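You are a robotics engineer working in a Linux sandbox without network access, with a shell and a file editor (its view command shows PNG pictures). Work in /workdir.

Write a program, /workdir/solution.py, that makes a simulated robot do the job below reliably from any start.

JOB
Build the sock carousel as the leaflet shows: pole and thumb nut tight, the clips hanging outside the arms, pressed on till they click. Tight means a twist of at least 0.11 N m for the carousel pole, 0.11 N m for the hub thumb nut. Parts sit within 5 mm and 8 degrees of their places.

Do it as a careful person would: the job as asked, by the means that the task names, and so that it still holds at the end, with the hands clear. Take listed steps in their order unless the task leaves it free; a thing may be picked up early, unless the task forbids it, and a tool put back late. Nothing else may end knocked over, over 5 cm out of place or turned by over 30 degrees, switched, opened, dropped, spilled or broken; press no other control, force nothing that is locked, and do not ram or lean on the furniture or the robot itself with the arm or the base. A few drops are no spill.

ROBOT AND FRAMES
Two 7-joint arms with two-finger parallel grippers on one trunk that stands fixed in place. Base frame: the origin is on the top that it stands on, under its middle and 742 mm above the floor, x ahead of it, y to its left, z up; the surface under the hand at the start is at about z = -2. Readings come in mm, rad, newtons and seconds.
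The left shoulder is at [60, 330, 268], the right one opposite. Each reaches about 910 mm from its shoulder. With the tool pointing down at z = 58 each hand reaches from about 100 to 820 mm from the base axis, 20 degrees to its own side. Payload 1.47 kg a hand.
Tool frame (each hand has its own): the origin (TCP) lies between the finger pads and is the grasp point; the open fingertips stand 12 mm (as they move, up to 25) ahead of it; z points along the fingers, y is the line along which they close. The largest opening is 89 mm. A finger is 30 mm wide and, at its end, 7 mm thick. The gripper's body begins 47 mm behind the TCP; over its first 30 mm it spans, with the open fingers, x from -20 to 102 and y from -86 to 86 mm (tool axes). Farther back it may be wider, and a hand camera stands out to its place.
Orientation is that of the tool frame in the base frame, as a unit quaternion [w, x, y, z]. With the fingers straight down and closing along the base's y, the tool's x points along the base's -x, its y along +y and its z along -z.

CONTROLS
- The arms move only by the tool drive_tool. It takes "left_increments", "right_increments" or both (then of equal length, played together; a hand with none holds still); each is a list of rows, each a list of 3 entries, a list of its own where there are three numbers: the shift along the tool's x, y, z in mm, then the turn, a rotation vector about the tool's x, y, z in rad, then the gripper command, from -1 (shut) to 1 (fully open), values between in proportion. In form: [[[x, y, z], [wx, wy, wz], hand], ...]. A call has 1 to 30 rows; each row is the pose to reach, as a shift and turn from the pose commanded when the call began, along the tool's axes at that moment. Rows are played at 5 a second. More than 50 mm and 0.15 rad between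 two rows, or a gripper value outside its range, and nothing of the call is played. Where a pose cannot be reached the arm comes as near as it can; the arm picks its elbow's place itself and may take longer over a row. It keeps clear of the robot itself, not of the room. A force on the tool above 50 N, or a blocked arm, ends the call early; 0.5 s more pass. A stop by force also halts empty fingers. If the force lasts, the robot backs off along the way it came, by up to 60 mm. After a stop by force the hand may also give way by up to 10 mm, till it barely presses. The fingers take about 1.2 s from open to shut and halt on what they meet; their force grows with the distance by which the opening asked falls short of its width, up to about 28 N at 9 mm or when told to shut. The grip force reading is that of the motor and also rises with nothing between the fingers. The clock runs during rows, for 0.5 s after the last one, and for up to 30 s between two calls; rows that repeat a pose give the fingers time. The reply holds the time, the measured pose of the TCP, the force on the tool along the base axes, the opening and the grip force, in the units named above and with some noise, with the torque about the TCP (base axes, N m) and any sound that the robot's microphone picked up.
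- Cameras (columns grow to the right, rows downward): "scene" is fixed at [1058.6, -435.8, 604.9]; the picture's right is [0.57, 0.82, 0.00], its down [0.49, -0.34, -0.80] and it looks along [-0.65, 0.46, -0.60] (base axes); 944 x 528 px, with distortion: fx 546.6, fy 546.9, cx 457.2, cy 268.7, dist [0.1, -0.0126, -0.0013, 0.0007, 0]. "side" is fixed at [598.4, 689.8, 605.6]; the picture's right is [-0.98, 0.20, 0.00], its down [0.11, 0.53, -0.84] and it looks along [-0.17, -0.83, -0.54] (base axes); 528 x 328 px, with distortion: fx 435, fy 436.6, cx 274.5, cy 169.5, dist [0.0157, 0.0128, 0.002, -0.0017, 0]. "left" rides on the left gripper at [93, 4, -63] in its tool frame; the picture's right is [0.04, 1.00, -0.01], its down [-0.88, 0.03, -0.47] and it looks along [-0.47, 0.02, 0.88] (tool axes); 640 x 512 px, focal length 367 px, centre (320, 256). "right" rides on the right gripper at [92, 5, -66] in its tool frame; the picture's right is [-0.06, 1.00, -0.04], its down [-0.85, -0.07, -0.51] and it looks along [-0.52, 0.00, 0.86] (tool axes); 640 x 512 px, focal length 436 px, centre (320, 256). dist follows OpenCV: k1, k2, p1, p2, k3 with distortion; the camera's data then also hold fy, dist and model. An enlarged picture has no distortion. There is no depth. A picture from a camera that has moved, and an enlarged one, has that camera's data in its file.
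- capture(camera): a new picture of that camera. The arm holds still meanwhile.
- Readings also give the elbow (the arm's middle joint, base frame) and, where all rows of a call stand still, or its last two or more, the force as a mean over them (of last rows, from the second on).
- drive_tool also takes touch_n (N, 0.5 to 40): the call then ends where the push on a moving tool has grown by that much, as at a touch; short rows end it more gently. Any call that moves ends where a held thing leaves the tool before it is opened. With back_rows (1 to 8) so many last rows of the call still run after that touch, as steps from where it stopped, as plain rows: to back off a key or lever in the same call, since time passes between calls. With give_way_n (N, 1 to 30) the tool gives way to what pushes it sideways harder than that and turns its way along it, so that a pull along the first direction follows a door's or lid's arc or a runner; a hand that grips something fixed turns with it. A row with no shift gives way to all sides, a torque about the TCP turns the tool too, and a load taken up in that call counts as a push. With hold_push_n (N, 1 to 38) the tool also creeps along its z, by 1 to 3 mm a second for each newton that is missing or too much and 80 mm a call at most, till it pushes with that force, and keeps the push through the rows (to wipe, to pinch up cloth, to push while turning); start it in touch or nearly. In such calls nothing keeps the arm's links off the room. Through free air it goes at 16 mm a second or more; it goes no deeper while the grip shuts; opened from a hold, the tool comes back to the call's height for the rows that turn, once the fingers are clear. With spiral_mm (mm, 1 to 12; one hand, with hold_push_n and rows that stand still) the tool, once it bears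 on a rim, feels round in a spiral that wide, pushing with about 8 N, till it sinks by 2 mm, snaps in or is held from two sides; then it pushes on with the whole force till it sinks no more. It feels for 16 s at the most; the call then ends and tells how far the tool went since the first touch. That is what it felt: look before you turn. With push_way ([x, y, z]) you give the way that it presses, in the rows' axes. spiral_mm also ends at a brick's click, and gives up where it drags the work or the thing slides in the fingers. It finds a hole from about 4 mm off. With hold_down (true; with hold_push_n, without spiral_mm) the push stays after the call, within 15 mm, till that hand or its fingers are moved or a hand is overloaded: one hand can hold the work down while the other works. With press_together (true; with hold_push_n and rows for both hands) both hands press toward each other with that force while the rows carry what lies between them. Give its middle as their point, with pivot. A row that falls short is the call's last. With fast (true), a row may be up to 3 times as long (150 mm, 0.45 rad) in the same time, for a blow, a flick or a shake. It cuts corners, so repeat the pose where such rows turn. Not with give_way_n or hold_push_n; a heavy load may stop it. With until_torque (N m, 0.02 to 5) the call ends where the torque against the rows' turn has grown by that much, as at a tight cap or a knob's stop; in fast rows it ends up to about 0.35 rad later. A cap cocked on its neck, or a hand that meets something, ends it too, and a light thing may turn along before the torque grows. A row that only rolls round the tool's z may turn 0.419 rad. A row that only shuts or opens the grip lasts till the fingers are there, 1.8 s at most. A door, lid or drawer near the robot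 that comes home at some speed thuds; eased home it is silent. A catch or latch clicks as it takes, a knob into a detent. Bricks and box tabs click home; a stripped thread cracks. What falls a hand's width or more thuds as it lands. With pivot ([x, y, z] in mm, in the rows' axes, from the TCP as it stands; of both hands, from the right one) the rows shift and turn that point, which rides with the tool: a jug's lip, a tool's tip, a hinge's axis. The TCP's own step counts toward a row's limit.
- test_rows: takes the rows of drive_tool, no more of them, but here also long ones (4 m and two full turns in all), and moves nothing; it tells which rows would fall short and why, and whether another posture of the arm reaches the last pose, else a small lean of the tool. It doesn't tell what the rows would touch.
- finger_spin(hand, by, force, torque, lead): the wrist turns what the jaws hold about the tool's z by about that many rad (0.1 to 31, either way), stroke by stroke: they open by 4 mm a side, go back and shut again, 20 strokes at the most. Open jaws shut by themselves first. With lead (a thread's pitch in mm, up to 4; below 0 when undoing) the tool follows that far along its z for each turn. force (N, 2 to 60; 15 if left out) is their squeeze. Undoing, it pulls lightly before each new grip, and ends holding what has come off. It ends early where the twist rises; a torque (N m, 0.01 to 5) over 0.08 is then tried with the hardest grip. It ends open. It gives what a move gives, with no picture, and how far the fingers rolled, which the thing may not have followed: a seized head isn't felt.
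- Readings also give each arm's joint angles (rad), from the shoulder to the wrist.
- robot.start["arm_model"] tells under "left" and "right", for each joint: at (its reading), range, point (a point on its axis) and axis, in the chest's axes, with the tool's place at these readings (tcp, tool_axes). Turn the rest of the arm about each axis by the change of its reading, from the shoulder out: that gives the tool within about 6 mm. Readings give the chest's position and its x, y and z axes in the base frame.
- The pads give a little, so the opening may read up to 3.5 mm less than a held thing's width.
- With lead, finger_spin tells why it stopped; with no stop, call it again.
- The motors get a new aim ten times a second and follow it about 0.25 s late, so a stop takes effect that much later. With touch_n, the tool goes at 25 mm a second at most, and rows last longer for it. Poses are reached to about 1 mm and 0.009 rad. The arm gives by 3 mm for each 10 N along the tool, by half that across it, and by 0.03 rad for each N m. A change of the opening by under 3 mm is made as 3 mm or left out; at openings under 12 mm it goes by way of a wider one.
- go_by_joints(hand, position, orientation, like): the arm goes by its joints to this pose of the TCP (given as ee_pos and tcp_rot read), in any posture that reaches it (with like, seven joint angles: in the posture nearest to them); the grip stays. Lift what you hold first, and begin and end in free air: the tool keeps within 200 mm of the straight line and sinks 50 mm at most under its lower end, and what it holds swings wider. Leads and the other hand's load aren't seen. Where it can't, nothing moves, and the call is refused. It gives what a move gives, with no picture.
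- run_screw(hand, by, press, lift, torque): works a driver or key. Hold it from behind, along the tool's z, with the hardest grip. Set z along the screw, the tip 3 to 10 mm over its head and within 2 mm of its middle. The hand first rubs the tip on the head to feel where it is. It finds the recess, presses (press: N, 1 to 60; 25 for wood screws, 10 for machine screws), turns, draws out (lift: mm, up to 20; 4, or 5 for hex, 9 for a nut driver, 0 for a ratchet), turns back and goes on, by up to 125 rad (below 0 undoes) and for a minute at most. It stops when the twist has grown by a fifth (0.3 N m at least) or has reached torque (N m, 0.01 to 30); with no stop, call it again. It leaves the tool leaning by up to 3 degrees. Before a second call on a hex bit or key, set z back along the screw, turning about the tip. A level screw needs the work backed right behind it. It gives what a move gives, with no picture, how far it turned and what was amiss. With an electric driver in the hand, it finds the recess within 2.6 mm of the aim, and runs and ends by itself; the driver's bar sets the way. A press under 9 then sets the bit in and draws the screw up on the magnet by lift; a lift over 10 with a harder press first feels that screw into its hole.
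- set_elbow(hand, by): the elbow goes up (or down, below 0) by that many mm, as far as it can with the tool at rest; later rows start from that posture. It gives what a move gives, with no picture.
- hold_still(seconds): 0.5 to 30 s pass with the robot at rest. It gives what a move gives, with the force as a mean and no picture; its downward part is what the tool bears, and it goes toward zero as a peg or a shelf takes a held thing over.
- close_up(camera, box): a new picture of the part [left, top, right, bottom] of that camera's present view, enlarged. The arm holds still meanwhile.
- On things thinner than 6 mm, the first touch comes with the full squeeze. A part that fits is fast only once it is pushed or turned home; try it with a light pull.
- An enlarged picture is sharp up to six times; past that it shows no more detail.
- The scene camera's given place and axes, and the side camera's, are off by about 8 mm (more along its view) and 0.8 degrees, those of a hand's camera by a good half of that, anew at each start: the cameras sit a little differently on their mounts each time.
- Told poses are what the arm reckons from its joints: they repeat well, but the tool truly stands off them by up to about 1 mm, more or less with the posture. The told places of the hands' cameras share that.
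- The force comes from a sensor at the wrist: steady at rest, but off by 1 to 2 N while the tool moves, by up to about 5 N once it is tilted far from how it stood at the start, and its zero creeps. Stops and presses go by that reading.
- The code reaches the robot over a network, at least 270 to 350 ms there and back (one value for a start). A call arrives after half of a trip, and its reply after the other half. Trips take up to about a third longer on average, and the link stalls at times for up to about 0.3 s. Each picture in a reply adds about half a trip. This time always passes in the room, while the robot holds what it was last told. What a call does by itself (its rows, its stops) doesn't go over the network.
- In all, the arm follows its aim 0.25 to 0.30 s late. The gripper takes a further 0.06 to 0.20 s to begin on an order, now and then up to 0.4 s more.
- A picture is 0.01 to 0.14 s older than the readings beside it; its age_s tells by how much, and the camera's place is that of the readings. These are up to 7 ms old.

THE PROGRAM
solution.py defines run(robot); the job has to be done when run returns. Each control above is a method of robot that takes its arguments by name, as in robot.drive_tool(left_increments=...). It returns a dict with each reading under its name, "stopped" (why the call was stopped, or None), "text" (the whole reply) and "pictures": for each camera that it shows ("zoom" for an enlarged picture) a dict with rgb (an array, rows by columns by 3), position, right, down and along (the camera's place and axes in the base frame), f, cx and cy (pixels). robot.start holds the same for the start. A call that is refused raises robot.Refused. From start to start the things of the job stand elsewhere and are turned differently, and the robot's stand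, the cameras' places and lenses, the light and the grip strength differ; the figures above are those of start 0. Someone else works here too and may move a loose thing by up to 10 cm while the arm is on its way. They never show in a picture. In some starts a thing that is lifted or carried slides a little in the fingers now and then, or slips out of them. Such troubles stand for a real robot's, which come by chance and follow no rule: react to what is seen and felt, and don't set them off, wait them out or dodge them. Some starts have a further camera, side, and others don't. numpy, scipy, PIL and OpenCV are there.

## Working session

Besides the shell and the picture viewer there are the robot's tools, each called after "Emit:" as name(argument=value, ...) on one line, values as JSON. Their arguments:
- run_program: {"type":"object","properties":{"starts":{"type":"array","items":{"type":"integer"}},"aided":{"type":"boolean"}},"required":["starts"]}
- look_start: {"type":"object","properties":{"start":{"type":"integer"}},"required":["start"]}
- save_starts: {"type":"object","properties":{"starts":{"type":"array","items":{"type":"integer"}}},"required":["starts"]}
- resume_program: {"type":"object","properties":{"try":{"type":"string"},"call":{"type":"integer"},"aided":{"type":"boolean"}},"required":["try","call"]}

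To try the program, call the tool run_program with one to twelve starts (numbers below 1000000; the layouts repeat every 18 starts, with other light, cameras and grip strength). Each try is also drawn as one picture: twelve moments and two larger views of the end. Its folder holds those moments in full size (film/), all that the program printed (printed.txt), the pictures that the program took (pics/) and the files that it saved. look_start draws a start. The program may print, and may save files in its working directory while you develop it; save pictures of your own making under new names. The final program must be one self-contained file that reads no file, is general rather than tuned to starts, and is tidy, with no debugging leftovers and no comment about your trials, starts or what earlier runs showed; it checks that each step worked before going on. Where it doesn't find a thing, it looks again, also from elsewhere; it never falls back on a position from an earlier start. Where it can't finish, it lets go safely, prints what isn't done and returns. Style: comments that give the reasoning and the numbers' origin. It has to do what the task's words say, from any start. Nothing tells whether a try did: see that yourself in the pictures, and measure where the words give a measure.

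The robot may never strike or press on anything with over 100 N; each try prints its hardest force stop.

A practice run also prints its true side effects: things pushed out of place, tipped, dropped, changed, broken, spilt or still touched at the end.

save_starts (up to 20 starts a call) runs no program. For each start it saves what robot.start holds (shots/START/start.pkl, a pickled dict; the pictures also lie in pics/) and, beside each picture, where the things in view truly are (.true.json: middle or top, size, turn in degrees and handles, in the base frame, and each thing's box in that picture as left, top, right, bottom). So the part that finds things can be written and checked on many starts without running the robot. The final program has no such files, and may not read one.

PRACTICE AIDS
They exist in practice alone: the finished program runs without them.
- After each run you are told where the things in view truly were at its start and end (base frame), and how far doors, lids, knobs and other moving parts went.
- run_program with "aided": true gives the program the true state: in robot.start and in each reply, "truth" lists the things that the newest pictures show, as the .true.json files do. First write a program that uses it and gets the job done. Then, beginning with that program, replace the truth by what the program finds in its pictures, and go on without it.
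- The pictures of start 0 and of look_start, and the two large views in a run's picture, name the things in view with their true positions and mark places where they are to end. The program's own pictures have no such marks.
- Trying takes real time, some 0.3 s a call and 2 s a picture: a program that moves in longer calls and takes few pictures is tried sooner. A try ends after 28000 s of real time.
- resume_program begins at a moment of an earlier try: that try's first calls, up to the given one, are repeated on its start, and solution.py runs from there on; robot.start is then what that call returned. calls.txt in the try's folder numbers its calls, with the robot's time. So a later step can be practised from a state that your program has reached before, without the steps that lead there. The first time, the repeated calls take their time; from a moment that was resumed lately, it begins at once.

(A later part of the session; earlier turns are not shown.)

Emit:
run_program(starts=[173,174,175,176,177,178,179,181,182,184,188,189])

```text
start 173: the program ran to its end; ended at 2843 s after 1430 calls; force stops 0; side effects: none; picture: runs/041_start173/film.png
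truly, at the start (base frame, mm): arm hub middle [354.0, -402.0, 16.0], turned -1.0 degrees; hub cover middle [385.0, -260.0, 12.0], turned -111.0 degrees; carousel arm middle [165.0, -357.0, 16.0], turned -108.0 degrees; carousel arm middle [251.0, -421.0, 26.0], turned 175.0 degrees; carousel arm middle [242.0, -177.0, 5.0], turned -9.0 degrees; carousel arm middle [257.0, -315.0, 26.0], turned 174.0 degrees; carousel arm middle [262.0, -259.0, 26.0], turned 172.0 degrees; carousel arm middle [272.0, -221.0, 26.0], turned -179.0 degrees; carousel pole middle [730.0, -271.0, 23.0], turned 86.0 degrees; hub thumb nut middle [781.0, -224.0, 6.0], turned -53.0 degrees; sock clip middle [613.0, -430.0, 35.0], turned -110.0 degrees; sock clip middle [662.0, -420.0, 36.0], turned -94.0 degrees; sock clip middle [699.0, -422.0, 36.0], turned -94.0 degrees; sock clip middle [736.0, -425.0, 36.0], turned -92.0 degrees; sock clip middle [762.0, -440.0, 35.0], turned -104.0 degrees; sock clip middle [810.0, -430.0, 36.0], turned -94.0 degrees
truly, at the end (base frame, mm): arm hub middle [504.0, -361.0, 207.0], turned -99.0 degrees; hub cover middle [505.0, -361.0, 233.0], turned 11.0 degrees; carousel arm middle [515.0, -300.0, 219.0], turned 80.0 degrees; carousel arm middle [562.0, -341.0, 219.0], turned 19.0 degrees; carousel arm middle [456.0, -323.0, 219.0], turned 142.0 degrees; carousel arm middle [447.0, -384.0, 219.0], turned -158.0 degrees; carousel arm middle [494.0, -422.0, 219.0], turned -100.0 degrees; carousel arm middle [553.0, -400.0, 219.0], turned -38.0 degrees; carousel pole middle [504.0, -361.0, 141.0], turned 23.0 degrees; hub thumb nut middle [504.0, -361.0, 246.0], turned 65.0 degrees; sock clip middle [609.0, -324.0, 212.0], turned 19.0 degrees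; sock clip middle [524.0, -252.0, 212.0], turned 81.0 degrees; sock clip middle [401.0, -403.0, 212.0], turned -159.0 degrees; sock clip middle [591.0, -431.0, 212.0], turned -39.0 degrees; sock clip middle [417.0, -292.0, 212.0], turned 142.0 degrees; sock clip middle [896.0, -290.0, 2.0], turned 122.0 degrees
Setback: there is no free way for the arm.
Setback: the nut slipped out of the fingers.
Setback: the clip slipped out of the fingers.
Setback: the arm was stopped on its way.
Setback: the clip is not on its seat.
Setback: there is no way to take the clip.
Setback: there is no way to take the clip.
Setback: there is no way to take the clip.
Setback: there is no way to take the clip.
Setback: there is no way to take the clip.
Setback: there is no way to take the clip.
Setback: there is no way to take the clip.
Setback: there is no way to take the clip.
Setback: there is no way to take the clip.
Setback: there is no way to take the clip.
Setback: there is no way to take the clip.
Not finished: there is no way to take the clip. Not fitted: clip.

start 174: the program ran to its end; ended at 2171 s after 1187 calls; force stops 0; side effects: none; picture: runs/041_start174/film.png
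truly, at the start (base frame, mm): arm hub middle [370.0, -359.0, 15.0], turned -44.0 degrees; hub cover middle [374.0, -275.0, 11.0], turned 84.0 degrees; carousel arm middle [260.0, -367.0, 24.0], turned -178.0 degrees; carousel arm middle [348.0, -432.0, 11.0], turned 165.0 degrees; carousel arm middle [176.0, -361.0, 11.0], turned 107.0 degrees; carousel arm middle [267.0, -301.0, 24.0], turned 162.0 degrees; carousel arm middle [274.0, -264.0, 24.0], turned 169.0 degrees; carousel arm middle [272.0, -212.0, 24.0], turned 176.0 degrees; carousel pole middle [726.0, -258.0, 21.0], turned 86.0 degrees; hub thumb nut middle [550.0, -235.0, 12.0], turned 128.0 degrees; sock clip middle [616.0, -416.0, 32.0], turned -79.0 degrees; sock clip middle [659.0, -402.0, 34.0], turned -94.0 degrees; sock clip middle [689.0, -416.0, 33.0], turned -99.0 degrees; sock clip middle [731.0, -408.0, 34.0], turned -94.0 degrees; sock clip middle [775.0, -421.0, 33.0], turned -79.0 degrees; sock clip middle [803.0, -413.0, 34.0], turned -94.0 degrees
truly, at the end (base frame, mm): arm hub middle [503.0, -343.0, 201.0], turned 44.0 degrees; hub cover middle [503.0, -343.0, 225.0], turned 64.0 degrees; carousel arm middle [486.0, -285.0, 211.0], turned 107.0 degrees; carousel arm middle [445.0, -327.0, 211.0], turned 165.0 degrees; carousel arm middle [561.0, -359.0, 211.0], turned -16.0 degrees; carousel arm middle [518.0, -401.0, 211.0], turned -76.0 degrees; carousel arm middle [546.0, -301.0, 211.0], turned 45.0 degrees; carousel arm middle [460.0, -385.0, 211.0], turned -136.0 degrees; carousel pole middle [503.0, -343.0, 136.0], turned -97.0 degrees; hub thumb nut middle [503.0, -343.0, 238.0], turned -65.0 degrees; sock clip middle [580.0, -267.0, 205.0], turned 46.0 degrees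; sock clip middle [399.0, -314.0, 205.0], turned 165.0 degrees; sock clip middle [425.0, -418.0, 205.0], turned -137.0 degrees; sock clip middle [607.0, -372.0, 205.0], turned -15.0 degrees; sock clip middle [472.0, -239.0, 205.0], turned 108.0 degrees; sock clip middle [529.0, -448.0, 205.0], turned -78.0 degrees
The carousel is built.

start 175: the program ran to its end; ended at 2290 s after 1134 calls; force stops 1, the hardest at 50 N; side effects: none; picture: runs/041_start175/film.png
truly, at the start (base frame, mm): arm hub middle [372.0, -313.0, 15.0], turned -60.0 degrees; hub cover middle [374.0, -157.0, 11.0], turned 83.0 degrees; carousel arm middle [193.0, -238.0, 17.0], turned 177.0 degrees; carousel arm middle [177.0, -313.0, 9.0], turned -62.0 degrees; carousel arm middle [178.0, -140.0, 11.0], turned 104.0 degrees; carousel arm middle [278.0, -215.0, 24.0], turned 169.0 degrees; carousel arm middle [277.0, -179.0, 24.0], turned 171.0 degrees; carousel arm middle [272.0, -142.0, 24.0], turned 173.0 degrees; carousel pole middle [731.0, -146.0, 21.0], turned 90.0 degrees; hub thumb nut middle [905.0, -359.0, 2.0], turned -109.0 degrees; sock clip middle [646.0, -309.0, 34.0], turned -101.0 degrees; sock clip middle [682.0, -307.0, 34.0], turned -97.0 degrees; sock clip middle [722.0, -304.0, 34.0], turned -88.0 degrees; sock clip middle [752.0, -305.0, 34.0], turned -72.0 degrees; sock clip middle [783.0, -314.0, 32.0], turned -90.0 degrees; sock clip middle [835.0, -299.0, 35.0], turned -101.0 degrees
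truly, at the end (base frame, mm): arm hub middle [513.0, -250.0, 204.0], turned 55.0 degrees; hub cover middle [374.0, -157.0, 11.0], turned 83.0 degrees; carousel arm middle [193.0, -238.0, 17.0], turned 177.0 degrees; carousel arm middle [486.0, -195.0, 215.0], turned 117.0 degrees; carousel arm middle [452.0, -246.0, 215.0], turned 176.0 degrees; carousel arm middle [476.0, -299.0, 215.0], turned -127.0 degrees; carousel arm middle [547.0, -200.0, 217.0], turned 56.0 degrees; carousel arm middle [538.0, -306.0, 215.0], turned -67.0 degrees; carousel pole middle [512.0, -250.0, 138.0], turned 25.0 degrees; hub thumb nut middle [273.0, -34.0, 2.0], turned 2.0 degrees; sock clip middle [648.0, -309.0, 34.0], turned -101.0 degrees; sock clip middle [682.0, -307.0, 34.0], turned -97.0 degrees; sock clip middle [722.0, -315.0, 32.0], turned -90.0 degrees; sock clip middle [753.0, -305.0, 34.0], turned -70.0 degrees; sock clip middle [783.0, -314.0, 32.0], turned -90.0 degrees; sock clip middle [829.0, -315.0, 32.0], turned -90.0 degrees
Setback: the fingers missed the arm.
Setback: a missing arm is nowhere to be seen.
Setback: a missing arm is nowhere to be seen.
Setback: a missing arm is nowhere to be seen.
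Setback: a missing arm is nowhere to be seen.
Not finished: a missing arm is nowhere to be seen. Not fitted: arm, cover, nut, clip, clip, clip, clip, clip, clip.

start 176: the program ran to its end; ended at 2504 s after 1272 calls; force stops 0; side effects: none; picture: runs/041_start176/film.png
truly, at the start (base frame, mm): arm hub middle [358.0, -320.0, 10.0], turned 164.0 degrees; hub cover middle [379.0, -233.0, 7.0], turned 117.0 degrees; carousel arm middle [199.0, -85.0, -1.0], turned 160.0 degrees; carousel arm middle [428.0, -400.0, 7.0], turned -20.0 degrees; carousel arm middle [267.0, -277.0, 20.0], turned -171.0 degrees; carousel arm middle [237.0, -223.0, 19.0], turned 169.0 degrees; carousel arm middle [264.0, -199.0, 20.0], turned 173.0 degrees; carousel arm middle [251.0, -155.0, 19.0], turned 175.0 degrees; carousel pole middle [730.0, -228.0, 17.0], turned 83.0 degrees; hub thumb nut middle [865.0, -383.0, -3.0], turned 111.0 degrees; sock clip middle [627.0, -371.0, 30.0], turned -109.0 degrees; sock clip middle [665.0, -373.0, 30.0], turned -100.0 degrees; sock clip middle [692.0, -376.0, 30.0], turned -97.0 degrees; sock clip middle [729.0, -381.0, 30.0], turned -97.0 degrees; sock clip middle [765.0, -385.0, 30.0], turned -97.0 degrees; sock clip middle [794.0, -405.0, 28.0], turned -94.0 degrees
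truly, at the end (base frame, mm): arm hub middle [499.0, -306.0, 201.0], turned -112.0 degrees; hub cover middle [379.0, -233.0, 7.0], turned 117.0 degrees; carousel arm middle [476.0, -363.0, 212.0], turned -113.0 degrees; carousel arm middle [439.0, -315.0, 212.0], turned -172.0 degrees; carousel arm middle [480.0, -282.0, 170.0], turned 126.0 degrees; carousel arm middle [560.0, -298.0, 214.0], turned 8.0 degrees; carousel arm middle [521.0, -249.0, 212.0], turned 70.0 degrees; carousel arm middle [536.0, -356.0, 212.0], turned -54.0 degrees; carousel pole middle [500.0, -306.0, 134.0], turned 57.0 degrees; hub thumb nut middle [288.0, -64.0, -3.0], turned -70.0 degrees; sock clip middle [627.0, -386.0, 28.0], turned -97.0 degrees; sock clip middle [662.0, -390.0, 28.0], turned -97.0 degrees; sock clip middle [692.0, -377.0, 30.0], turned -97.0 degrees; sock clip middle [729.0, -381.0, 30.0], turned -97.0 degrees; sock clip middle [765.0, -385.0, 30.0], turned -97.0 degrees; sock clip middle [794.0, -405.0, 28.0], turned -95.0 degrees
Setback: the arm is not on its seat.
Setback: there is no way to take the arm.
Setback: there is no way to take the arm.
Setback: there is no way to take the arm.
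Setback: there is no way to take the arm.
Setback: there is no way to take the arm.
Setback: the fingers did not get the arm.
Setback: the fingers did not get the arm.
Setback: the fingers did not get the arm.
Setback: the fingers did not get the arm.
Setback: the arm was stopped on its way.
Setback: the arm is not where it was.
Setback: the arm is not where it was.
Setback: a missing arm is nowhere to be seen.
Not finished: a missing arm is nowhere to be seen. Not fitted: arm, cover, nut, clip, clip, clip, clip, clip, clip.

start 177: the program ran to its end; ended at 2758 s after 1600 calls; force stops 0; side effects: none; picture: runs/041_start177/film.png
truly, at the start (base frame, mm): arm hub middle [389.0, -232.0, 14.0], turned 123.0 degrees; hub cover middle [391.0, -95.0, 10.0], turned -10.0 degrees; carousel arm middle [263.0, -231.0, 23.0], turned -161.0 degrees; carousel arm middle [292.0, -67.0, 10.0], turned 14.0 degrees; carousel arm middle [172.0, -73.0, 3.0], turned -171.0 degrees; carousel arm middle [276.0, -195.0, 24.0], turned -165.0 degrees; carousel arm middle [267.0, -141.0, 24.0], turned -173.0 degrees; carousel arm middle [252.0, -100.0, 24.0], turned 12.0 degrees; carousel pole middle [720.0, -4.0, 21.0], turned 103.0 degrees; hub thumb nut middle [699.0, 44.0, 3.0], turned -54.0 degrees; sock clip middle [661.0, -177.0, 34.0], turned -77.0 degrees; sock clip middle [699.0, -186.0, 33.0], turned -86.0 degrees; sock clip middle [734.0, -171.0, 33.0], turned -84.0 degrees; sock clip middle [772.0, -152.0, 34.0], turned -77.0 degrees; sock clip middle [805.0, -153.0, 33.0], turned -75.0 degrees; sock clip middle [840.0, -155.0, 32.0], turned -91.0 degrees
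truly, at the end (base frame, mm): arm hub middle [525.0, -160.0, 209.0], turned -60.0 degrees; hub cover middle [526.0, -160.0, 234.0], turned -144.0 degrees; carousel arm middle [588.0, -160.0, 220.0], turned -1.0 degrees; carousel arm middle [462.0, -159.0, 220.0], turned -180.0 degrees; carousel arm middle [556.0, -215.0, 220.0], turned -61.0 degrees; carousel arm middle [493.0, -214.0, 220.0], turned -120.0 degrees; carousel arm middle [495.0, -104.0, 220.0], turned 119.0 degrees; carousel arm middle [557.0, -105.0, 220.0], turned 60.0 degrees; carousel pole middle [525.0, -160.0, 141.0], turned 85.0 degrees; hub thumb nut middle [525.0, -160.0, 248.0], turned 72.0 degrees; sock clip middle [582.0, -62.0, 213.0], turned 60.0 degrees; sock clip middle [470.0, -60.0, 213.0], turned 120.0 degrees; sock clip middle [580.0, -259.0, 213.0], turned -62.0 degrees; sock clip middle [468.0, -258.0, 213.0], turned -121.0 degrees; sock clip middle [412.0, -160.0, 213.0], turned -179.0 degrees; sock clip middle [638.0, -161.0, 213.0], turned 0.0 degrees
Setback: the clip does not find its way on.
Setback: the clip is not on its pin.
The carousel is built.

start 178: the program ran to its end; ended at 2199 s after 1178 calls; force stops 0; side effects: none; picture: runs/041_start178/film.png
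truly, at the start (base frame, mm): arm hub middle [395.0, -293.0, 15.0], turned -82.0 degrees; hub cover middle [391.0, -178.0, 12.0], turned 99.0 degrees; carousel arm middle [320.0, -380.0, 12.0], turned -178.0 degrees; carousel arm middle [136.0, -153.0, 1.0], turned -80.0 degrees; carousel arm middle [234.0, -87.0, 5.0], turned 84.0 degrees; carousel arm middle [285.0, -241.0, 24.0], turned -174.0 degrees; carousel arm middle [289.0, -210.0, 24.0], turned 178.0 degrees; carousel arm middle [302.0, -171.0, 24.0], turned -7.0 degrees; carousel pole middle [728.0, -128.0, 22.0], turned 96.0 degrees; hub thumb nut middle [504.0, -132.0, 13.0], turned -76.0 degrees; sock clip middle [654.0, -284.0, 35.0], turned -84.0 degrees; sock clip middle [683.0, -293.0, 34.0], turned -94.0 degrees; sock clip middle [725.0, -276.0, 35.0], turned -84.0 degrees; sock clip middle [758.0, -283.0, 34.0], turned -88.0 degrees; sock clip middle [796.0, -269.0, 35.0], turned -84.0 degrees; sock clip middle [831.0, -265.0, 35.0], turned -84.0 degrees
truly, at the end (base frame, mm): arm hub middle [528.0, -252.0, 200.0], turned 143.0 degrees; hub cover middle [527.0, -252.0, 224.0], turned -72.0 degrees; carousel arm middle [583.0, -229.0, 210.0], turned 23.0 degrees; carousel arm middle [576.0, -288.0, 210.0], turned -37.0 degrees; carousel arm middle [479.0, -217.0, 210.0], turned 144.0 degrees; carousel arm middle [535.0, -193.0, 210.0], turned 83.0 degrees; carousel arm middle [521.0, -312.0, 210.0], turned -97.0 degrees; carousel arm middle [473.0, -276.0, 210.0], turned -157.0 degrees; carousel pole middle [528.0, -252.0, 135.0], turned -23.0 degrees; hub thumb nut middle [528.0, -252.0, 237.0], turned 1.0 degrees; sock clip middle [627.0, -210.0, 204.0], turned 22.0 degrees; sock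 clip middle [515.0, -359.0, 204.0], turned -99.0 degrees; sock clip middle [429.0, -295.0, 204.0], turned -158.0 degrees; sock clip middle [541.0, -146.0, 204.0], turned 84.0 degrees; sock clip middle [613.0, -317.0, 204.0], turned -37.0 degrees; sock clip middle [441.0, -190.0, 204.0], turned 144.0 degrees
Setback: the hub has been moved.
The carousel is built.

start 179: the program ran to its end; ended at 2308 s after 1251 calls; force stops 0; side effects: none; picture: runs/041_start179/film.png
truly, at the start (base frame, mm): arm hub middle [379.0, -344.0, 19.0], turned -86.0 degrees; hub cover middle [375.0, -227.0, 15.0], turned 137.0 degrees; carousel arm middle [312.0, -423.0, 15.0], turned -3.0 degrees; carousel arm middle [187.0, -147.0, 12.0], turned -137.0 degrees; carousel arm middle [261.0, -319.0, 28.0], turned 0.0 degrees; carousel arm middle [271.0, -274.0, 28.0], turned 178.0 degrees; carousel arm middle [261.0, -239.0, 28.0], turned -180.0 degrees; carousel arm middle [261.0, -199.0, 28.0], turned -180.0 degrees; carousel pole middle [740.0, -209.0, 26.0], turned 90.0 degrees; hub thumb nut middle [703.0, -316.0, 16.0], turned -38.0 degrees; sock clip middle [644.0, -366.0, 39.0], turned -90.0 degrees; sock clip middle [686.0, -379.0, 38.0], turned -81.0 degrees; sock clip middle [720.0, -365.0, 39.0], turned -90.0 degrees; sock clip middle [756.0, -374.0, 38.0], turned -78.0 degrees; sock clip middle [793.0, -374.0, 38.0], turned -86.0 degrees; sock clip middle [834.0, -365.0, 39.0], turned -90.0 degrees
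truly, at the end (base frame, mm): arm hub middle [515.0, -318.0, 214.0], turned -57.0 degrees; hub cover middle [516.0, -318.0, 240.0], turned -21.0 degrees; carousel arm middle [451.0, -321.0, 225.0], turned -177.0 degrees; carousel arm middle [544.0, -262.0, 225.0], turned 62.0 degrees; carousel arm middle [578.0, -316.0, 225.0], turned 2.0 degrees; carousel arm middle [481.0, -265.0, 225.0], turned 123.0 degrees; carousel arm middle [486.0, -375.0, 225.0], turned -117.0 degrees; carousel arm middle [549.0, -372.0, 225.0], turned -58.0 degrees; carousel pole middle [515.0, -318.0, 146.0], turned 45.0 degrees; hub thumb nut middle [515.0, -318.0, 253.0], turned -115.0 degrees; sock clip middle [568.0, -218.0, 219.0], turned 63.0 degrees; sock clip middle [453.0, -223.0, 219.0], turned 124.0 degrees; sock clip middle [576.0, -415.0, 218.0], turned -59.0 degrees; sock clip middle [463.0, -420.0, 219.0], turned -118.0 degrees; sock clip middle [628.0, -314.0, 219.0], turned 2.0 degrees; sock clip middle [401.0, -324.0, 219.0], turned -177.0 degrees
Setback: the hub has been moved.
Setback: the hub is not where it was.
The carousel is built.

start 181: the program ran to its end; ended at 2168 s after 1134 calls; force stops 0; side effects: none; picture: runs/041_start181/film.png
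truly, at the start (base frame, mm): arm hub middle [362.0, -225.0, 14.0], turned -77.0 degrees; hub cover middle [356.0, -327.0, 10.0], turned 125.0 degrees; carousel arm middle [211.0, -386.0, 8.0], turned 26.0 degrees; carousel arm middle [433.0, -395.0, 0.0], turned 8.0 degrees; carousel arm middle [168.0, -305.0, 10.0], turned 111.0 degrees; carousel arm middle [258.0, -242.0, 23.0], turned 174.0 degrees; carousel arm middle [250.0, -202.0, 23.0], turned -176.0 degrees; carousel arm middle [249.0, -174.0, 23.0], turned 179.0 degrees; carousel pole middle [703.0, -170.0, 20.0], turned 91.0 degrees; hub thumb nut middle [403.0, -123.0, 3.0], turned 165.0 degrees; sock clip middle [614.0, -321.0, 33.0], turned -89.0 degrees; sock clip middle [650.0, -320.0, 33.0], turned -89.0 degrees; sock clip middle [686.0, -320.0, 33.0], turned -89.0 degrees; sock clip middle [725.0, -332.0, 32.0], turned -109.0 degrees; sock clip middle [766.0, -331.0, 32.0], turned -101.0 degrees; sock clip middle [795.0, -318.0, 33.0], turned -87.0 degrees
truly, at the end (base frame, mm): arm hub middle [488.0, -277.0, 201.0], turned 149.0 degrees; hub cover middle [489.0, -277.0, 225.0], turned 47.0 degrees; carousel arm middle [436.0, -247.0, 212.0], turned 150.0 degrees; carousel arm middle [486.0, -338.0, 212.0], turned -92.0 degrees; carousel arm middle [541.0, -248.0, 212.0], turned 29.0 degrees; carousel arm middle [490.0, -217.0, 212.0], turned 89.0 degrees; carousel arm middle [435.0, -306.0, 212.0], turned -151.0 degrees; carousel arm middle [540.0, -309.0, 211.0], turned -31.0 degrees; carousel pole middle [488.0, -277.0, 135.0], turned 158.0 degrees; hub thumb nut middle [488.0, -277.0, 238.0], turned 66.0 degrees; sock clip middle [584.0, -225.0, 205.0], turned 28.0 degrees; sock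 clip middle [484.0, -386.0, 205.0], turned -92.0 degrees; sock clip middle [490.0, -169.0, 205.0], turned 91.0 degrees; sock clip middle [393.0, -330.0, 205.0], turned -151.0 degrees; sock clip middle [581.0, -334.0, 205.0], turned -32.0 degrees; sock clip middle [394.0, -223.0, 205.0], turned 150.0 degrees
The carousel is built.

start 182: the program ran to its end; ended at 2531 s after 1397 calls; force stops 0; side effects: none; picture: runs/041_start182/film.png
truly, at the start (base frame, mm): arm hub middle [406.0, -392.0, 19.0], turned -126.0 degrees; hub cover middle [408.0, -255.0, 15.0], turned -14.0 degrees; carousel arm middle [357.0, -412.0, 15.0], turned 87.0 degrees; carousel arm middle [418.0, -196.0, 8.0], turned 178.0 degrees; carousel arm middle [281.0, -128.0, 8.0], turned -103.0 degrees; carousel arm middle [305.0, -294.0, 15.0], turned -97.0 degrees; carousel arm middle [299.0, -260.0, 29.0], turned -175.0 degrees; carousel arm middle [297.0, -228.0, 29.0], turned -3.0 degrees; carousel pole middle [762.0, -264.0, 26.0], turned 87.0 degrees; hub thumb nut middle [717.0, -332.0, 17.0], turned 152.0 degrees; sock clip middle [645.0, -411.0, 39.0], turned -90.0 degrees; sock clip middle [697.0, -412.0, 39.0], turned -93.0 degrees; sock clip middle [732.0, -423.0, 38.0], turned -84.0 degrees; sock clip middle [770.0, -416.0, 39.0], turned -93.0 degrees; sock clip middle [807.0, -418.0, 39.0], turned -93.0 degrees; sock clip middle [844.0, -420.0, 39.0], turned -93.0 degrees
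truly, at the end (base frame, mm): arm hub middle [537.0, -357.0, 209.0], turned 87.0 degrees; hub cover middle [537.0, -357.0, 234.0], turned -89.0 degrees; carousel arm middle [485.0, -325.0, 220.0], turned 149.0 degrees; carousel arm middle [589.0, -390.0, 220.0], turned -33.0 degrees; carousel arm middle [592.0, -329.0, 220.0], turned 27.0 degrees; carousel arm middle [482.0, -385.0, 220.0], turned -153.0 degrees; carousel arm middle [540.0, -296.0, 220.0], turned 87.0 degrees; carousel arm middle [533.0, -419.0, 220.0], turned -94.0 degrees; carousel pole middle [537.0, -357.0, 143.0], turned -100.0 degrees; hub thumb nut middle [537.0, -357.0, 247.0], turned -52.0 degrees; sock clip middle [542.0, -247.0, 213.0], turned 88.0 degrees; sock clip middle [530.0, -468.0, 213.0], turned -95.0 degrees; sock clip middle [630.0, -417.0, 213.0], turned -34.0 degrees; sock clip middle [439.0, -407.0, 213.0], turned -154.0 degrees; sock clip middle [635.0, -307.0, 213.0], turned 27.0 degrees; sock clip middle [443.0, -300.0, 213.0], turned 149.0 degrees
Setback: the fingers did not get the arm.
Setback: the fingers did not get the arm.
Setback: the fingers did not get the arm.
Setback: the clip is not on its pin.
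The carousel is built.

start 184: the program ran to its end; ended at 2175 s after 1174 calls; force stops 0; side effects: none; picture: runs/041_start184/film.png
truly, at the start (base frame, mm): arm hub middle [404.0, -275.0, 12.0], turned 55.0 degrees; hub cover middle [375.0, -171.0, 8.0], turned 140.0 degrees; carousel arm middle [324.0, -329.0, 8.0], turned -102.0 degrees; carousel arm middle [236.0, -290.0, 21.0], turned -164.0 degrees; carousel arm middle [269.0, -253.0, 21.0], turned -178.0 degrees; carousel arm middle [267.0, -215.0, 21.0], turned 3.0 degrees; carousel arm middle [279.0, -164.0, 21.0], turned -170.0 degrees; carousel arm middle [272.0, -145.0, 8.0], turned -116.0 degrees; carousel pole middle [710.0, -136.0, 17.0], turned -70.0 degrees; hub thumb nut middle [567.0, -105.0, 10.0], turned 166.0 degrees; sock clip middle [628.0, -301.0, 29.0], turned -111.0 degrees; sock clip middle [669.0, -298.0, 29.0], turned -86.0 degrees; sock clip middle [696.0, -282.0, 31.0], turned -88.0 degrees; sock clip middle [732.0, -281.0, 31.0], turned -88.0 degrees; sock clip middle [767.0, -280.0, 31.0], turned -88.0 degrees; sock clip middle [815.0, -278.0, 31.0], turned -73.0 degrees
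truly, at the end (base frame, mm): arm hub middle [504.0, -244.0, 193.0], turned -158.0 degrees; hub cover middle [504.0, -244.0, 217.0], turned 161.0 degrees; carousel arm middle [449.0, -265.0, 204.0], turned -159.0 degrees; carousel arm middle [559.0, -223.0, 204.0], turned 21.0 degrees; carousel arm middle [495.0, -303.0, 204.0], turned -99.0 degrees; carousel arm middle [513.0, -186.0, 204.0], turned 81.0 degrees; carousel arm middle [550.0, -281.0, 204.0], turned -38.0 degrees; carousel arm middle [458.0, -208.0, 204.0], turned 142.0 degrees; carousel pole middle [504.0, -244.0, 130.0], turned 68.0 degrees; hub thumb nut middle [504.0, -244.0, 230.0], turned -178.0 degrees; sock clip middle [520.0, -140.0, 197.0], turned 82.0 degrees; sock clip middle [487.0, -349.0, 197.0], turned -101.0 degrees; sock clip middle [587.0, -310.0, 198.0], turned -41.0 degrees; sock clip middle [405.0, -282.0, 198.0], turned -160.0 degrees; sock clip middle [421.0, -179.0, 197.0], turned 142.0 degrees; sock clip middle [602.0, -206.0, 197.0], turned 22.0 degrees
The carousel is built.

start 188: the program ran to its end; ended at 2058 s after 1124 calls; force stops 0; side effects: none; picture: runs/041_start188/film.png
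truly, at the start (base frame, mm): arm hub middle [358.0, -399.0, 18.0], turned 94.0 degrees; hub cover middle [378.0, -267.0, 14.0], turned -109.0 degrees; carousel arm middle [281.0, -375.0, 27.0], turned -156.0 degrees; carousel arm middle [212.0, -137.0, 4.0], turned 103.0 degrees; carousel arm middle [226.0, -318.0, 26.0], turned 158.0 degrees; carousel arm middle [259.0, -289.0, 27.0], turned 176.0 degrees; carousel arm middle [253.0, -261.0, 27.0], turned 175.0 degrees; carousel arm middle [252.0, -217.0, 27.0], turned 176.0 degrees; carousel pole middle [701.0, -259.0, 25.0], turned 86.0 degrees; hub thumb nut middle [848.0, -428.0, 5.0], turned 164.0 degrees; sock clip middle [598.0, -413.0, 36.0], turned -91.0 degrees; sock clip middle [636.0, -402.0, 37.0], turned -94.0 degrees; sock clip middle [685.0, -407.0, 37.0], turned -91.0 degrees; sock clip middle [716.0, -418.0, 36.0], turned -89.0 degrees; sock clip middle [743.0, -410.0, 37.0], turned -94.0 degrees; sock clip middle [770.0, -420.0, 36.0], turned -94.0 degrees
truly, at the end (base frame, mm): arm hub middle [481.0, -346.0, 202.0], turned 118.0 degrees; hub cover middle [482.0, -346.0, 226.0], turned -64.0 degrees; carousel arm middle [509.0, -398.0, 212.0], turned -62.0 degrees; carousel arm middle [422.0, -344.0, 212.0], turned 179.0 degrees; carousel arm middle [541.0, -348.0, 212.0], turned -2.0 degrees; carousel arm middle [453.0, -293.0, 212.0], turned 118.0 degrees; carousel arm middle [512.0, -295.0, 212.0], turned 60.0 degrees; carousel arm middle [450.0, -396.0, 212.0], turned -122.0 degrees; carousel pole middle [482.0, -346.0, 138.0], turned -57.0 degrees; hub thumb nut middle [482.0, -346.0, 239.0], turned 123.0 degrees; sock clip middle [535.0, -253.0, 206.0], turned 61.0 degrees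; sock clip middle [531.0, -440.0, 206.0], turned -64.0 degrees; sock clip middle [424.0, -436.0, 206.0], turned -124.0 degrees; sock clip middle [430.0, -252.0, 206.0], turned 119.0 degrees; sock clip middle [374.0, -343.0, 206.0], turned 178.0 degrees; sock clip middle [588.0, -349.0, 206.0], turned -2.0 degrees
The carousel is built.

start 189: the program ran to its end; ended at 2054 s after 1154 calls; force stops 0; side effects: none; picture: runs/041_start189/film.png
truly, at the start (base frame, mm): arm hub middle [427.0, -324.0, 16.0], turned 103.0 degrees; hub cover middle [430.0, -178.0, 13.0], turned 158.0 degrees; carousel arm middle [367.0, -368.0, 10.0], turned 170.0 degrees; carousel arm middle [209.0, -318.0, 10.0], turned -32.0 degrees; carousel arm middle [257.0, -70.0, 5.0], turned 74.0 degrees; carousel arm middle [314.0, -231.0, 25.0], turned 1.0 degrees; carousel arm middle [318.0, -188.0, 25.0], turned -171.0 degrees; carousel arm middle [312.0, -155.0, 25.0], turned 2.0 degrees; carousel pole middle [768.0, -156.0, 23.0], turned 91.0 degrees; hub thumb nut middle [761.0, -360.0, 14.0], turned 123.0 degrees; sock clip middle [679.0, -307.0, 36.0], turned -89.0 degrees; sock clip middle [720.0, -315.0, 35.0], turned -98.0 degrees; sock clip middle [751.0, -305.0, 36.0], turned -89.0 degrees; sock clip middle [797.0, -314.0, 35.0], turned -84.0 degrees; sock clip middle [825.0, -320.0, 34.0], turned -79.0 degrees; sock clip middle [859.0, -303.0, 36.0], turned -89.0 degrees
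truly, at the end (base frame, mm): arm hub middle [555.0, -264.0, 202.0], turned -11.0 degrees; hub cover middle [556.0, -264.0, 226.0], turned -100.0 degrees; carousel arm middle [595.0, -218.0, 213.0], turned 49.0 degrees; carousel arm middle [614.0, -275.0, 213.0], turned -11.0 degrees; carousel arm middle [516.0, -309.0, 213.0], turned -132.0 degrees; carousel arm middle [496.0, -252.0, 212.0], turned 169.0 degrees; carousel arm middle [575.0, -321.0, 213.0], turned -70.0 degrees; carousel arm middle [535.0, -207.0, 213.0], turned 110.0 degrees; carousel pole middle [556.0, -264.0, 137.0], turned 161.0 degrees; hub thumb nut middle [556.0, -264.0, 239.0], turned -150.0 degrees; sock clip middle [626.0, -182.0, 206.0], turned 49.0 degrees; sock clip middle [518.0, -163.0, 206.0], turned 111.0 degrees; sock clip middle [591.0, -366.0, 206.0], turned -74.0 degrees; sock clip middle [661.0, -285.0, 206.0], turned -11.0 degrees; sock clip middle [484.0, -344.0, 206.0], turned -132.0 degrees; sock clip middle [449.0, -244.0, 206.0], turned 170.0 degrees
The carousel is built.
```

```bash
cd /workdir; for s in 173 175 176; do echo $s; ls runs/041_start$s | head; ls runs/041_start$s/pics | wc -l; done; ls runs/041_start175/pics | head -8; cat dev/look.py | head -30; ls dev/*.py | tr '\n' ' '
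```

```text
173
calls.txt
film
film.png
pics
printed.txt
solution.py
728
175
calls.txt
film
film.png
pics
printed.txt
solution.py
768
176
calls.txt
film
film.png
pics
printed.txt
solution.py
860
000_left.json
000_left.png
000_right.json
000_right.png
000_scene.json
000_scene.png
000_side.json
000_side.png
from lib import *
def rundir(d): return f'/tmp/mock{d[1:]}/' if d[0]=='m' else sorted(glob.glob(f'/workdir/runs/*{d}' if '_' in d else f'/workdir/runs/*_start{d}'))[-1]+'/'
def SC0():
    import lib; m=lib.make_kinds; lib.make_kinds=lambda s:None; d=Scene().__dict__; lib.make_kinds=m; return d
def look(d,n,hands=False):
    P,name,T,st=pickle.load(open(rundir(d)+f'look{n}.pkl','rb'))
    V=[unpack(dict(p,rgb=cv2.imdecode(p['jpg'],1))) for p in P]; sc=Scene.__new__(Scene); sc.__dict__.update(SC0()); H=[]
    if hands:
        class R: start=start_of(int(rundir(d)[:-1].split('start')[-1].split('mock')[-1])%18)
        H=[Hand(R,k,sc) for k in ('right','left')]; H[0].other,H[1].other=H[::-1]
    RESTORE(st,sc,H); sc.fence.append(box((-2000, -650), (-600, 250), (-200, 330)).placed(sc.board)); k=sc.kinds[name]; part=min(sc.having(name),key=lambda p:norm(p.middle-apply(T,k.shape.middle))-1e4*(p.state=='held'))
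    return (V,part,T,sc,*H)
if __name__=='__main__':
    ims=[]; a=[x for x in sys.argv[1:] if x[0]!='-']
    for x in a:
        d,n=x.split(':'); V,p,T,sc=look(d,n)
        ims+=[label(v.rgb.copy() if '-raw' in sys.argv else draw(v,p.kind.shape,T,others=sc.solids([p])),x) for v in V]
    tile(ims,min(3,len(ims)),w=None if len(ims)<3 else 480)
dev/agr.py dev/at.py dev/col.py dev/dims.py dev/dims2.py dev/final_1.py dev/holds.py dev/ins.py dev/lib.py dev/lint.py dev/look.py dev/mock.py dev/mont.py dev/montage.py dev/note.py dev/ov_arm.py dev/rv.py dev/selfc.py dev/showlog.py dev/sink.py dev/sol_b1.py dev/sol_b2.py dev/spin.py dev/stats.py dev/sub.py dev/sv.py dev/t1.py dev/t10.py dev/t11.py dev/t2.py dev/t3.py dev/t4.py dev/t5.py dev/t6.py dev/t7.py dev/t8.py dev/t9.py dev/t_board.py dev/t_c.py dev/t_cal.py dev/t_creep.py dev/t_e.py dev/t_f.py dev/t_first.py dev/t_fx.py dev/t_g.py dev/t_g2.py dev/t_g3.py dev/t_h.py dev/t_p.py dev/t_parts.py dev/t_s.py dev/t_s2.py dev/t_search.py dev/t_slid.py dev/t_t.py dev/t_turn.py dev/t_w.py dev/t_watch.py dev/t_when.py dev/t_y.py dev/truths.py dev/why.py dev/yawjump.py 
```

View /workdir/runs/041_start175/film.png

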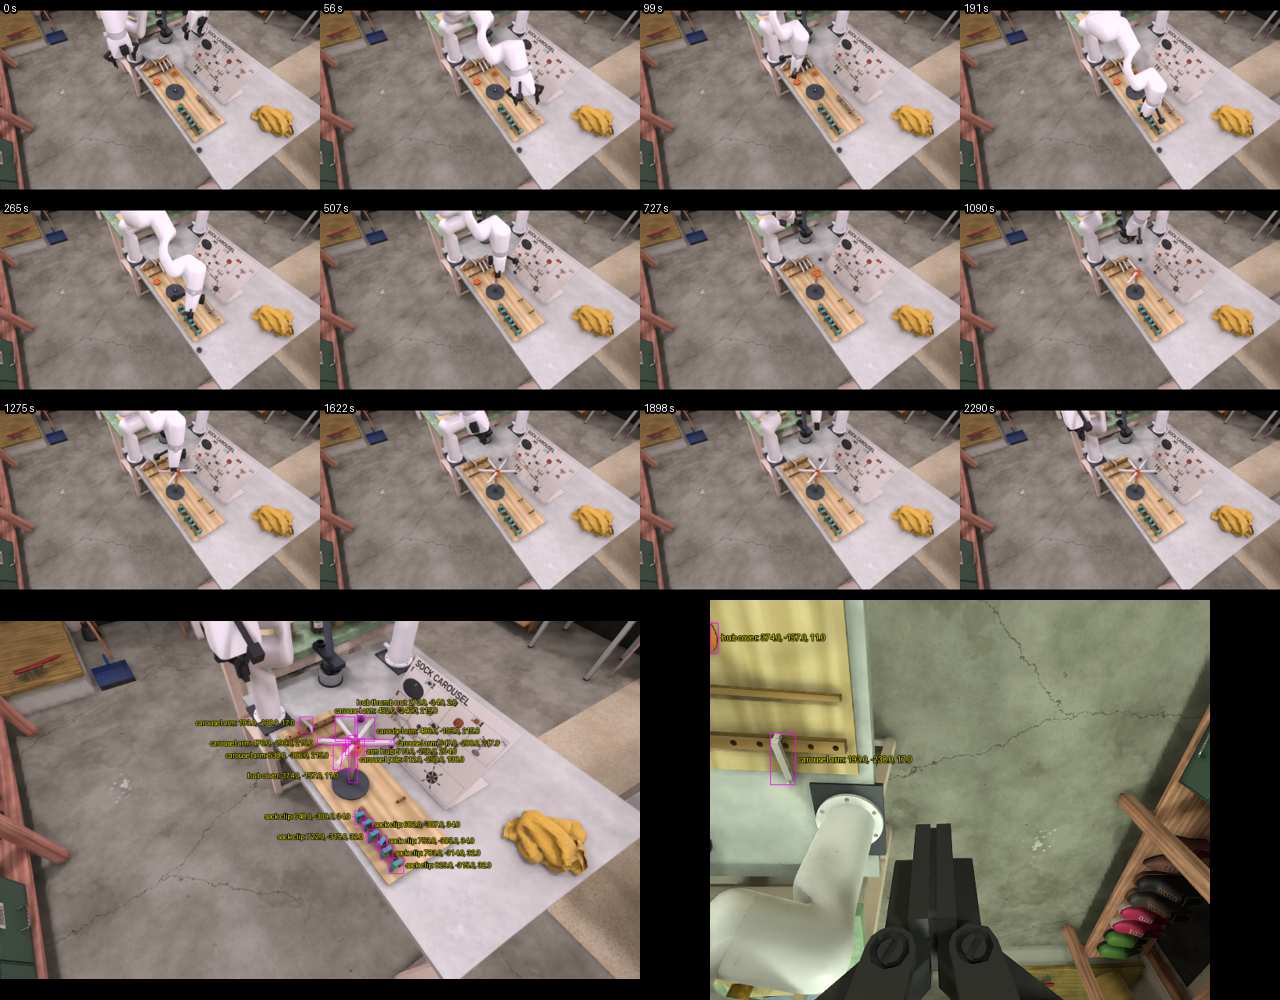

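```bash
cd /workdir && cat dev/lib.py dev/sv.py dev/note.py dev/t_search.py | cut -c1-260; cat runs/041_start175/pics/$(ls runs/041_start175/pics | grep json | sed -n 10p); ls runs/041_start175/pics | grep png | sed -n '5,45p' | tr '\n' ' '
```

```text
import glob,pickle,sys,os,json,time
os.chdir("/workdir"); sys.path.insert(0,"/workdir/dev")
for f in sorted(glob.glob('/workdir/src/*_*.py')): exec(compile(open(f).read(),f,'exec'))
from truths import truth as true_things
np.set_printoptions(precision=2,suppress=True,linewidth=180)
def start_of(s): return pickle.load(open(f'/workdir/shots/{s}/start.pkl','rb'))
def tile(ims,cols,out='dev/m1.png',w=None):
    if w: ims=[cv2.resize(i,(w,int(i.shape[0]*w/i.shape[1])),interpolation=cv2.INTER_AREA if w<i.shape[1] else cv2.INTER_CUBIC) for i in ims]
    h=max(i.shape[0] for i in ims); w=max(i.shape[1] for i in ims)
    M=np.zeros((h*((len(ims)+cols-1)//cols),w*cols,3),np.uint8)
    for k,i in enumerate(ims):
        if i.ndim==2: i=np.dstack([i]*3)
        M[(k//cols)*h:(k//cols)*h+i.shape[0],(k%cols)*w:(k%cols)*w+i.shape[1]]=i
    cv2.imwrite(out,M[...,::-1])
def label(im,t,at=(4,16),col=(255,0,0),s=.5): cv2.putText(im,str(t),(int(at[0]),int(at[1])),cv2.FONT_HERSHEY_SIMPLEX,s,col,1,cv2.LINE_AA); return im
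def unpack(p,fix=None):
    v=View(p,fix,p.get('white',1.0),[Solid(*b) for b in p['blockers']])
    if fix is None: v.T=p['T']
    return v
def draw(view,shape,T,im=None,S=1.0,others=(),col=None,within=0.4):
    if im is None: im=cv2.resize(view.rgb,None,fx=S,fy=S,interpolation=cv2.INTER_CUBIC)
    vis=shape.visible(view,T,others)
    if len(vis[0])<4: return im
    e=Edges(view,shape,T,within,vis)
    for p,ok in zip((e.pixels+.5)*S-.5,(e.strength>.3)&(np.abs(e.offset)<e.reach)):
        cv2.circle(im,(int(p[0]*16),int(p[1]*16)),18,col or ((0,255,0) if ok else (255,0,255)),-1,cv2.LINE_AA,4)
    return im
exec(open("/workdir/dev/note.py").read())
from dims import *
ALL=[36,37,38,39,40,41,43,44,46,47,49,50,51]
NAMES={'arm hub':'hub','hub cover':'cover','carousel arm':'arm','carousel pole':'pole','hub thumb nut':'nut','sock clip':'clip'}
def data(s):
    tr,B,get=load(s,'024' if s==36 else '025'); fix,scale=pickle.load(open(f'dev/fix{s}.pkl','rb'))
    V=get('survey',fix)+get('over',fix)
    sc=Scene(); sc.scale=scale; sc.board,sc.base,sc.leaflet=B['board'],B['base'],B['leaflet']
    if os.path.exists(f'dev/fx{s}.pkl'):
        sc.board,sc.base,sc.leaflet,sc.table,f=pickle.load(open(f'dev/fx{s}.pkl','rb')); sc.furniture=[Solid(*x) for x in f]
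    return tr,sc,V
def ortho(V,T,x,y,z,step=1.):
    X,Y=np.meshgrid(np.arange(*x,step),np.arange(y[1],y[0],-step)); P=apply(T,np.dstack([X,Y,0*X+z])); acc=0;n=0
    for v in V:
        p=v.project(P); w=v.clear_at(p)/norm(P-v.eye)**6*1e15; acc=acc+v.sample(p)*w[...,None]; n=n+w
    return np.uint8(np.clip(acc/np.maximum(n,1e-9)[...,None],0,255))
def each(f,starts=None):
    import multiprocessing as mp
    starts=starts or [int(a) for a in sys.argv[1:] if a.isdigit()] or ALL
    global _f; _f=f; cv2.setNumThreads(1)
    with mp.get_context('fork').Pool(2) as p: res=p.map(_one,starts,1)
    for s,(o,r) in zip(starts,res): print(s,' | '.join(o))
    return [r for o,r in res]
def _one(s):
    import lib; o=[]; lib.NOTE=o.append
    try: return o,_f(s)
    except Exception:
        import traceback; return o+[traceback.format_exc()[-700:]],None
def note(*a):
    def f(x):
        if isinstance(x,(float,np.floating)): return '%.2f'%x if abs(x)<10 else '%.1f'%x
        if isinstance(x,np.ndarray): return '['+' '.join('%.1f'%v for v in x.ravel())+']'
        if isinstance(x,(list,tuple)): return '('+' '.join(f(v) for v in x)+')'
        return str(x)
    NOTE(' '.join(f(x) for x in a))
NOTE=print

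DEV=dict(n=0,dir=None)
def LOOK(views,kind,T):
    import pickle
    if DEV['dir'] is None: return ''
    DEV['n']+=1
    P=[dict(jpg=cv2.imencode('.jpg',v.rgb,[cv2.IMWRITE_JPEG_QUALITY,97,cv2.IMWRITE_JPEG_SAMPLING_FACTOR,cv2.IMWRITE_JPEG_SAMPLING_FACTOR_444])[1],position=v.told[:3,3],along=v.told[:3,2],right=v.told[:3,0],f=v.f,cx=v.centre[0],cy=v.centre[1],white=v.white,T=v.
    pickle.dump((P,kind.name,T,STATE(DEV['hand'])),open(DEV['dir']+'look%d.pkl'%DEV['n'],'wb'))
    return '#%d'%DEV['n']
def STATE(h):
    sc=h.scene; ix=lambda p: None if p is None or p not in sc.parts else sc.parts.index(p)
    return dict(sc={k:getattr(sc,k) for k in ('scale','table','board','leaflet')},furniture=[(s.T,s.half,s.round) for s in sc.furniture],main=h.name,
        parts=[(p.kind.name,p.T,p.state,ix(p.parent),p.seat,p.taken_from) for p in sc.parts],
        hands={x.name:dict({k:getattr(x,k) for k in ('T','q','gap','grip','fix','white','hold','calibrated','mount','aim')},load=ix(x.load)) for x in (h,h.other)})
def RESTORE(st,sc,hands=()):
    sc.__dict__.update(st['sc']); sc.kinds=make_kinds(sc.scale); sc.furniture=[Solid(*x) for x in st['furniture']]
    sc.parts=[Part(sc.kinds[p[0]],p[1],p[2]) for p in st['parts']]
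    for p,x in zip(sc.parts,st['parts']): p.parent,p.seat,p.taken_from=None if x[3] is None else sc.parts[x[3]],x[4],x[5]
    for h in hands:
        h.__dict__.update(st['hands'][h.name]); h.load=None if h.load is None else sc.parts[h.load]
    return sc
def CLOCK(): return ''
from mock import *
def f(n):
    m=Mock(n); sc=Scene(); R,L=Hand(m,'right',sc),Hand(m,'left',sc); R.other,L.other=L,R
    sc.__dict__.update(m.w.__dict__); R.calibrated=True; L.rest(); w=m.w; C=w.having('clip')
    for k,p in enumerate(C):
        for _ in range(150):
            T=w.board@shift(*m.rng.uniform((-190,-90),(330,135)))@turn(EZ,m.rng.uniform(0,6))@[turn(EX,np.pi/2),turn(EX,-np.pi/2),turn(EY,np.pi/2),turn(EY,-np.pi/2-.38),turn(EX,np.pi/2),turn(EX,-np.pi/2)][k]@shift(*-p.kind.shape.middle)
            p.T=shift(z=w.board[2,3]-apply(T,p.kind.shape.core)[:,2].min()+.5)@T
            if min(overlap(p.kind.shape,shift(x,y)@p.T,w.solids([p])) for x,y in [(0,0)])<.7: break
    sc.parts=[Part(x.kind,x.T,x.state) for x in w.parts if x not in C]
    V=tour(R); t=time.time(); r=recognise(p.kind,V,sc.table,sc.board[:3,3],500,2*p.kind.count+3,.5,sc.solids()); note('%.0fs'%(time.time()-t))
    size,hs,_=p.kind.lies[1]; S=spots(V,teal,size,sc.table+hs,sc.board[:3,3],500,15)
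    for p in C:
        s,T=min(r,key=lambda x:norm(apply(x[1],p.kind.shape.middle)-p.middle)); sc_,sp=min(S,key=lambda x:norm(x[1][:3,3]-p.middle))
        note(s,'%.0f/%.0f'%(apart(T,p.T)[0],apart(T,p.T)[1]/DEG),'spot',sc_,apply(inv(p.T),sp[:3,3]))
each(f)
{"position": [540.4, -103.7, 567.0], "right": [0.6896, -0.6958, -0.2008], "down": [-0.7019, -0.7104, 0.0508], "along": [-0.178, 0.106, -0.9783], "f": 399.4, "cx": 320.0, "cy": 256.0, "age_s": 0.02}004_right.png 007_right.png 009_right.png 011_right.png 014_right.png 016_right.png 019_right.png 022_right.png 024_right.png 027_right.png 029_right.png 032_right.png 034_right.png 037_right.png 039_right.png 042_right.png 044_right.png 047_right.png 049_right.png 052_right.png 054_right.png 057_right.png 060_zoom.png 062_zoom.png 065_zoom.png 067_zoom.png 070_zoom.png 072_zoom.png 075_zoom.png 078_zoom.png 081_zoom.png 083_zoom.png 086_zoom.png 088_zoom.png 089_zoom.png 092_zoom.png 094_zoom.png 096_zoom.png 1002_right.png 1004_right.png 1006_right.png 
```

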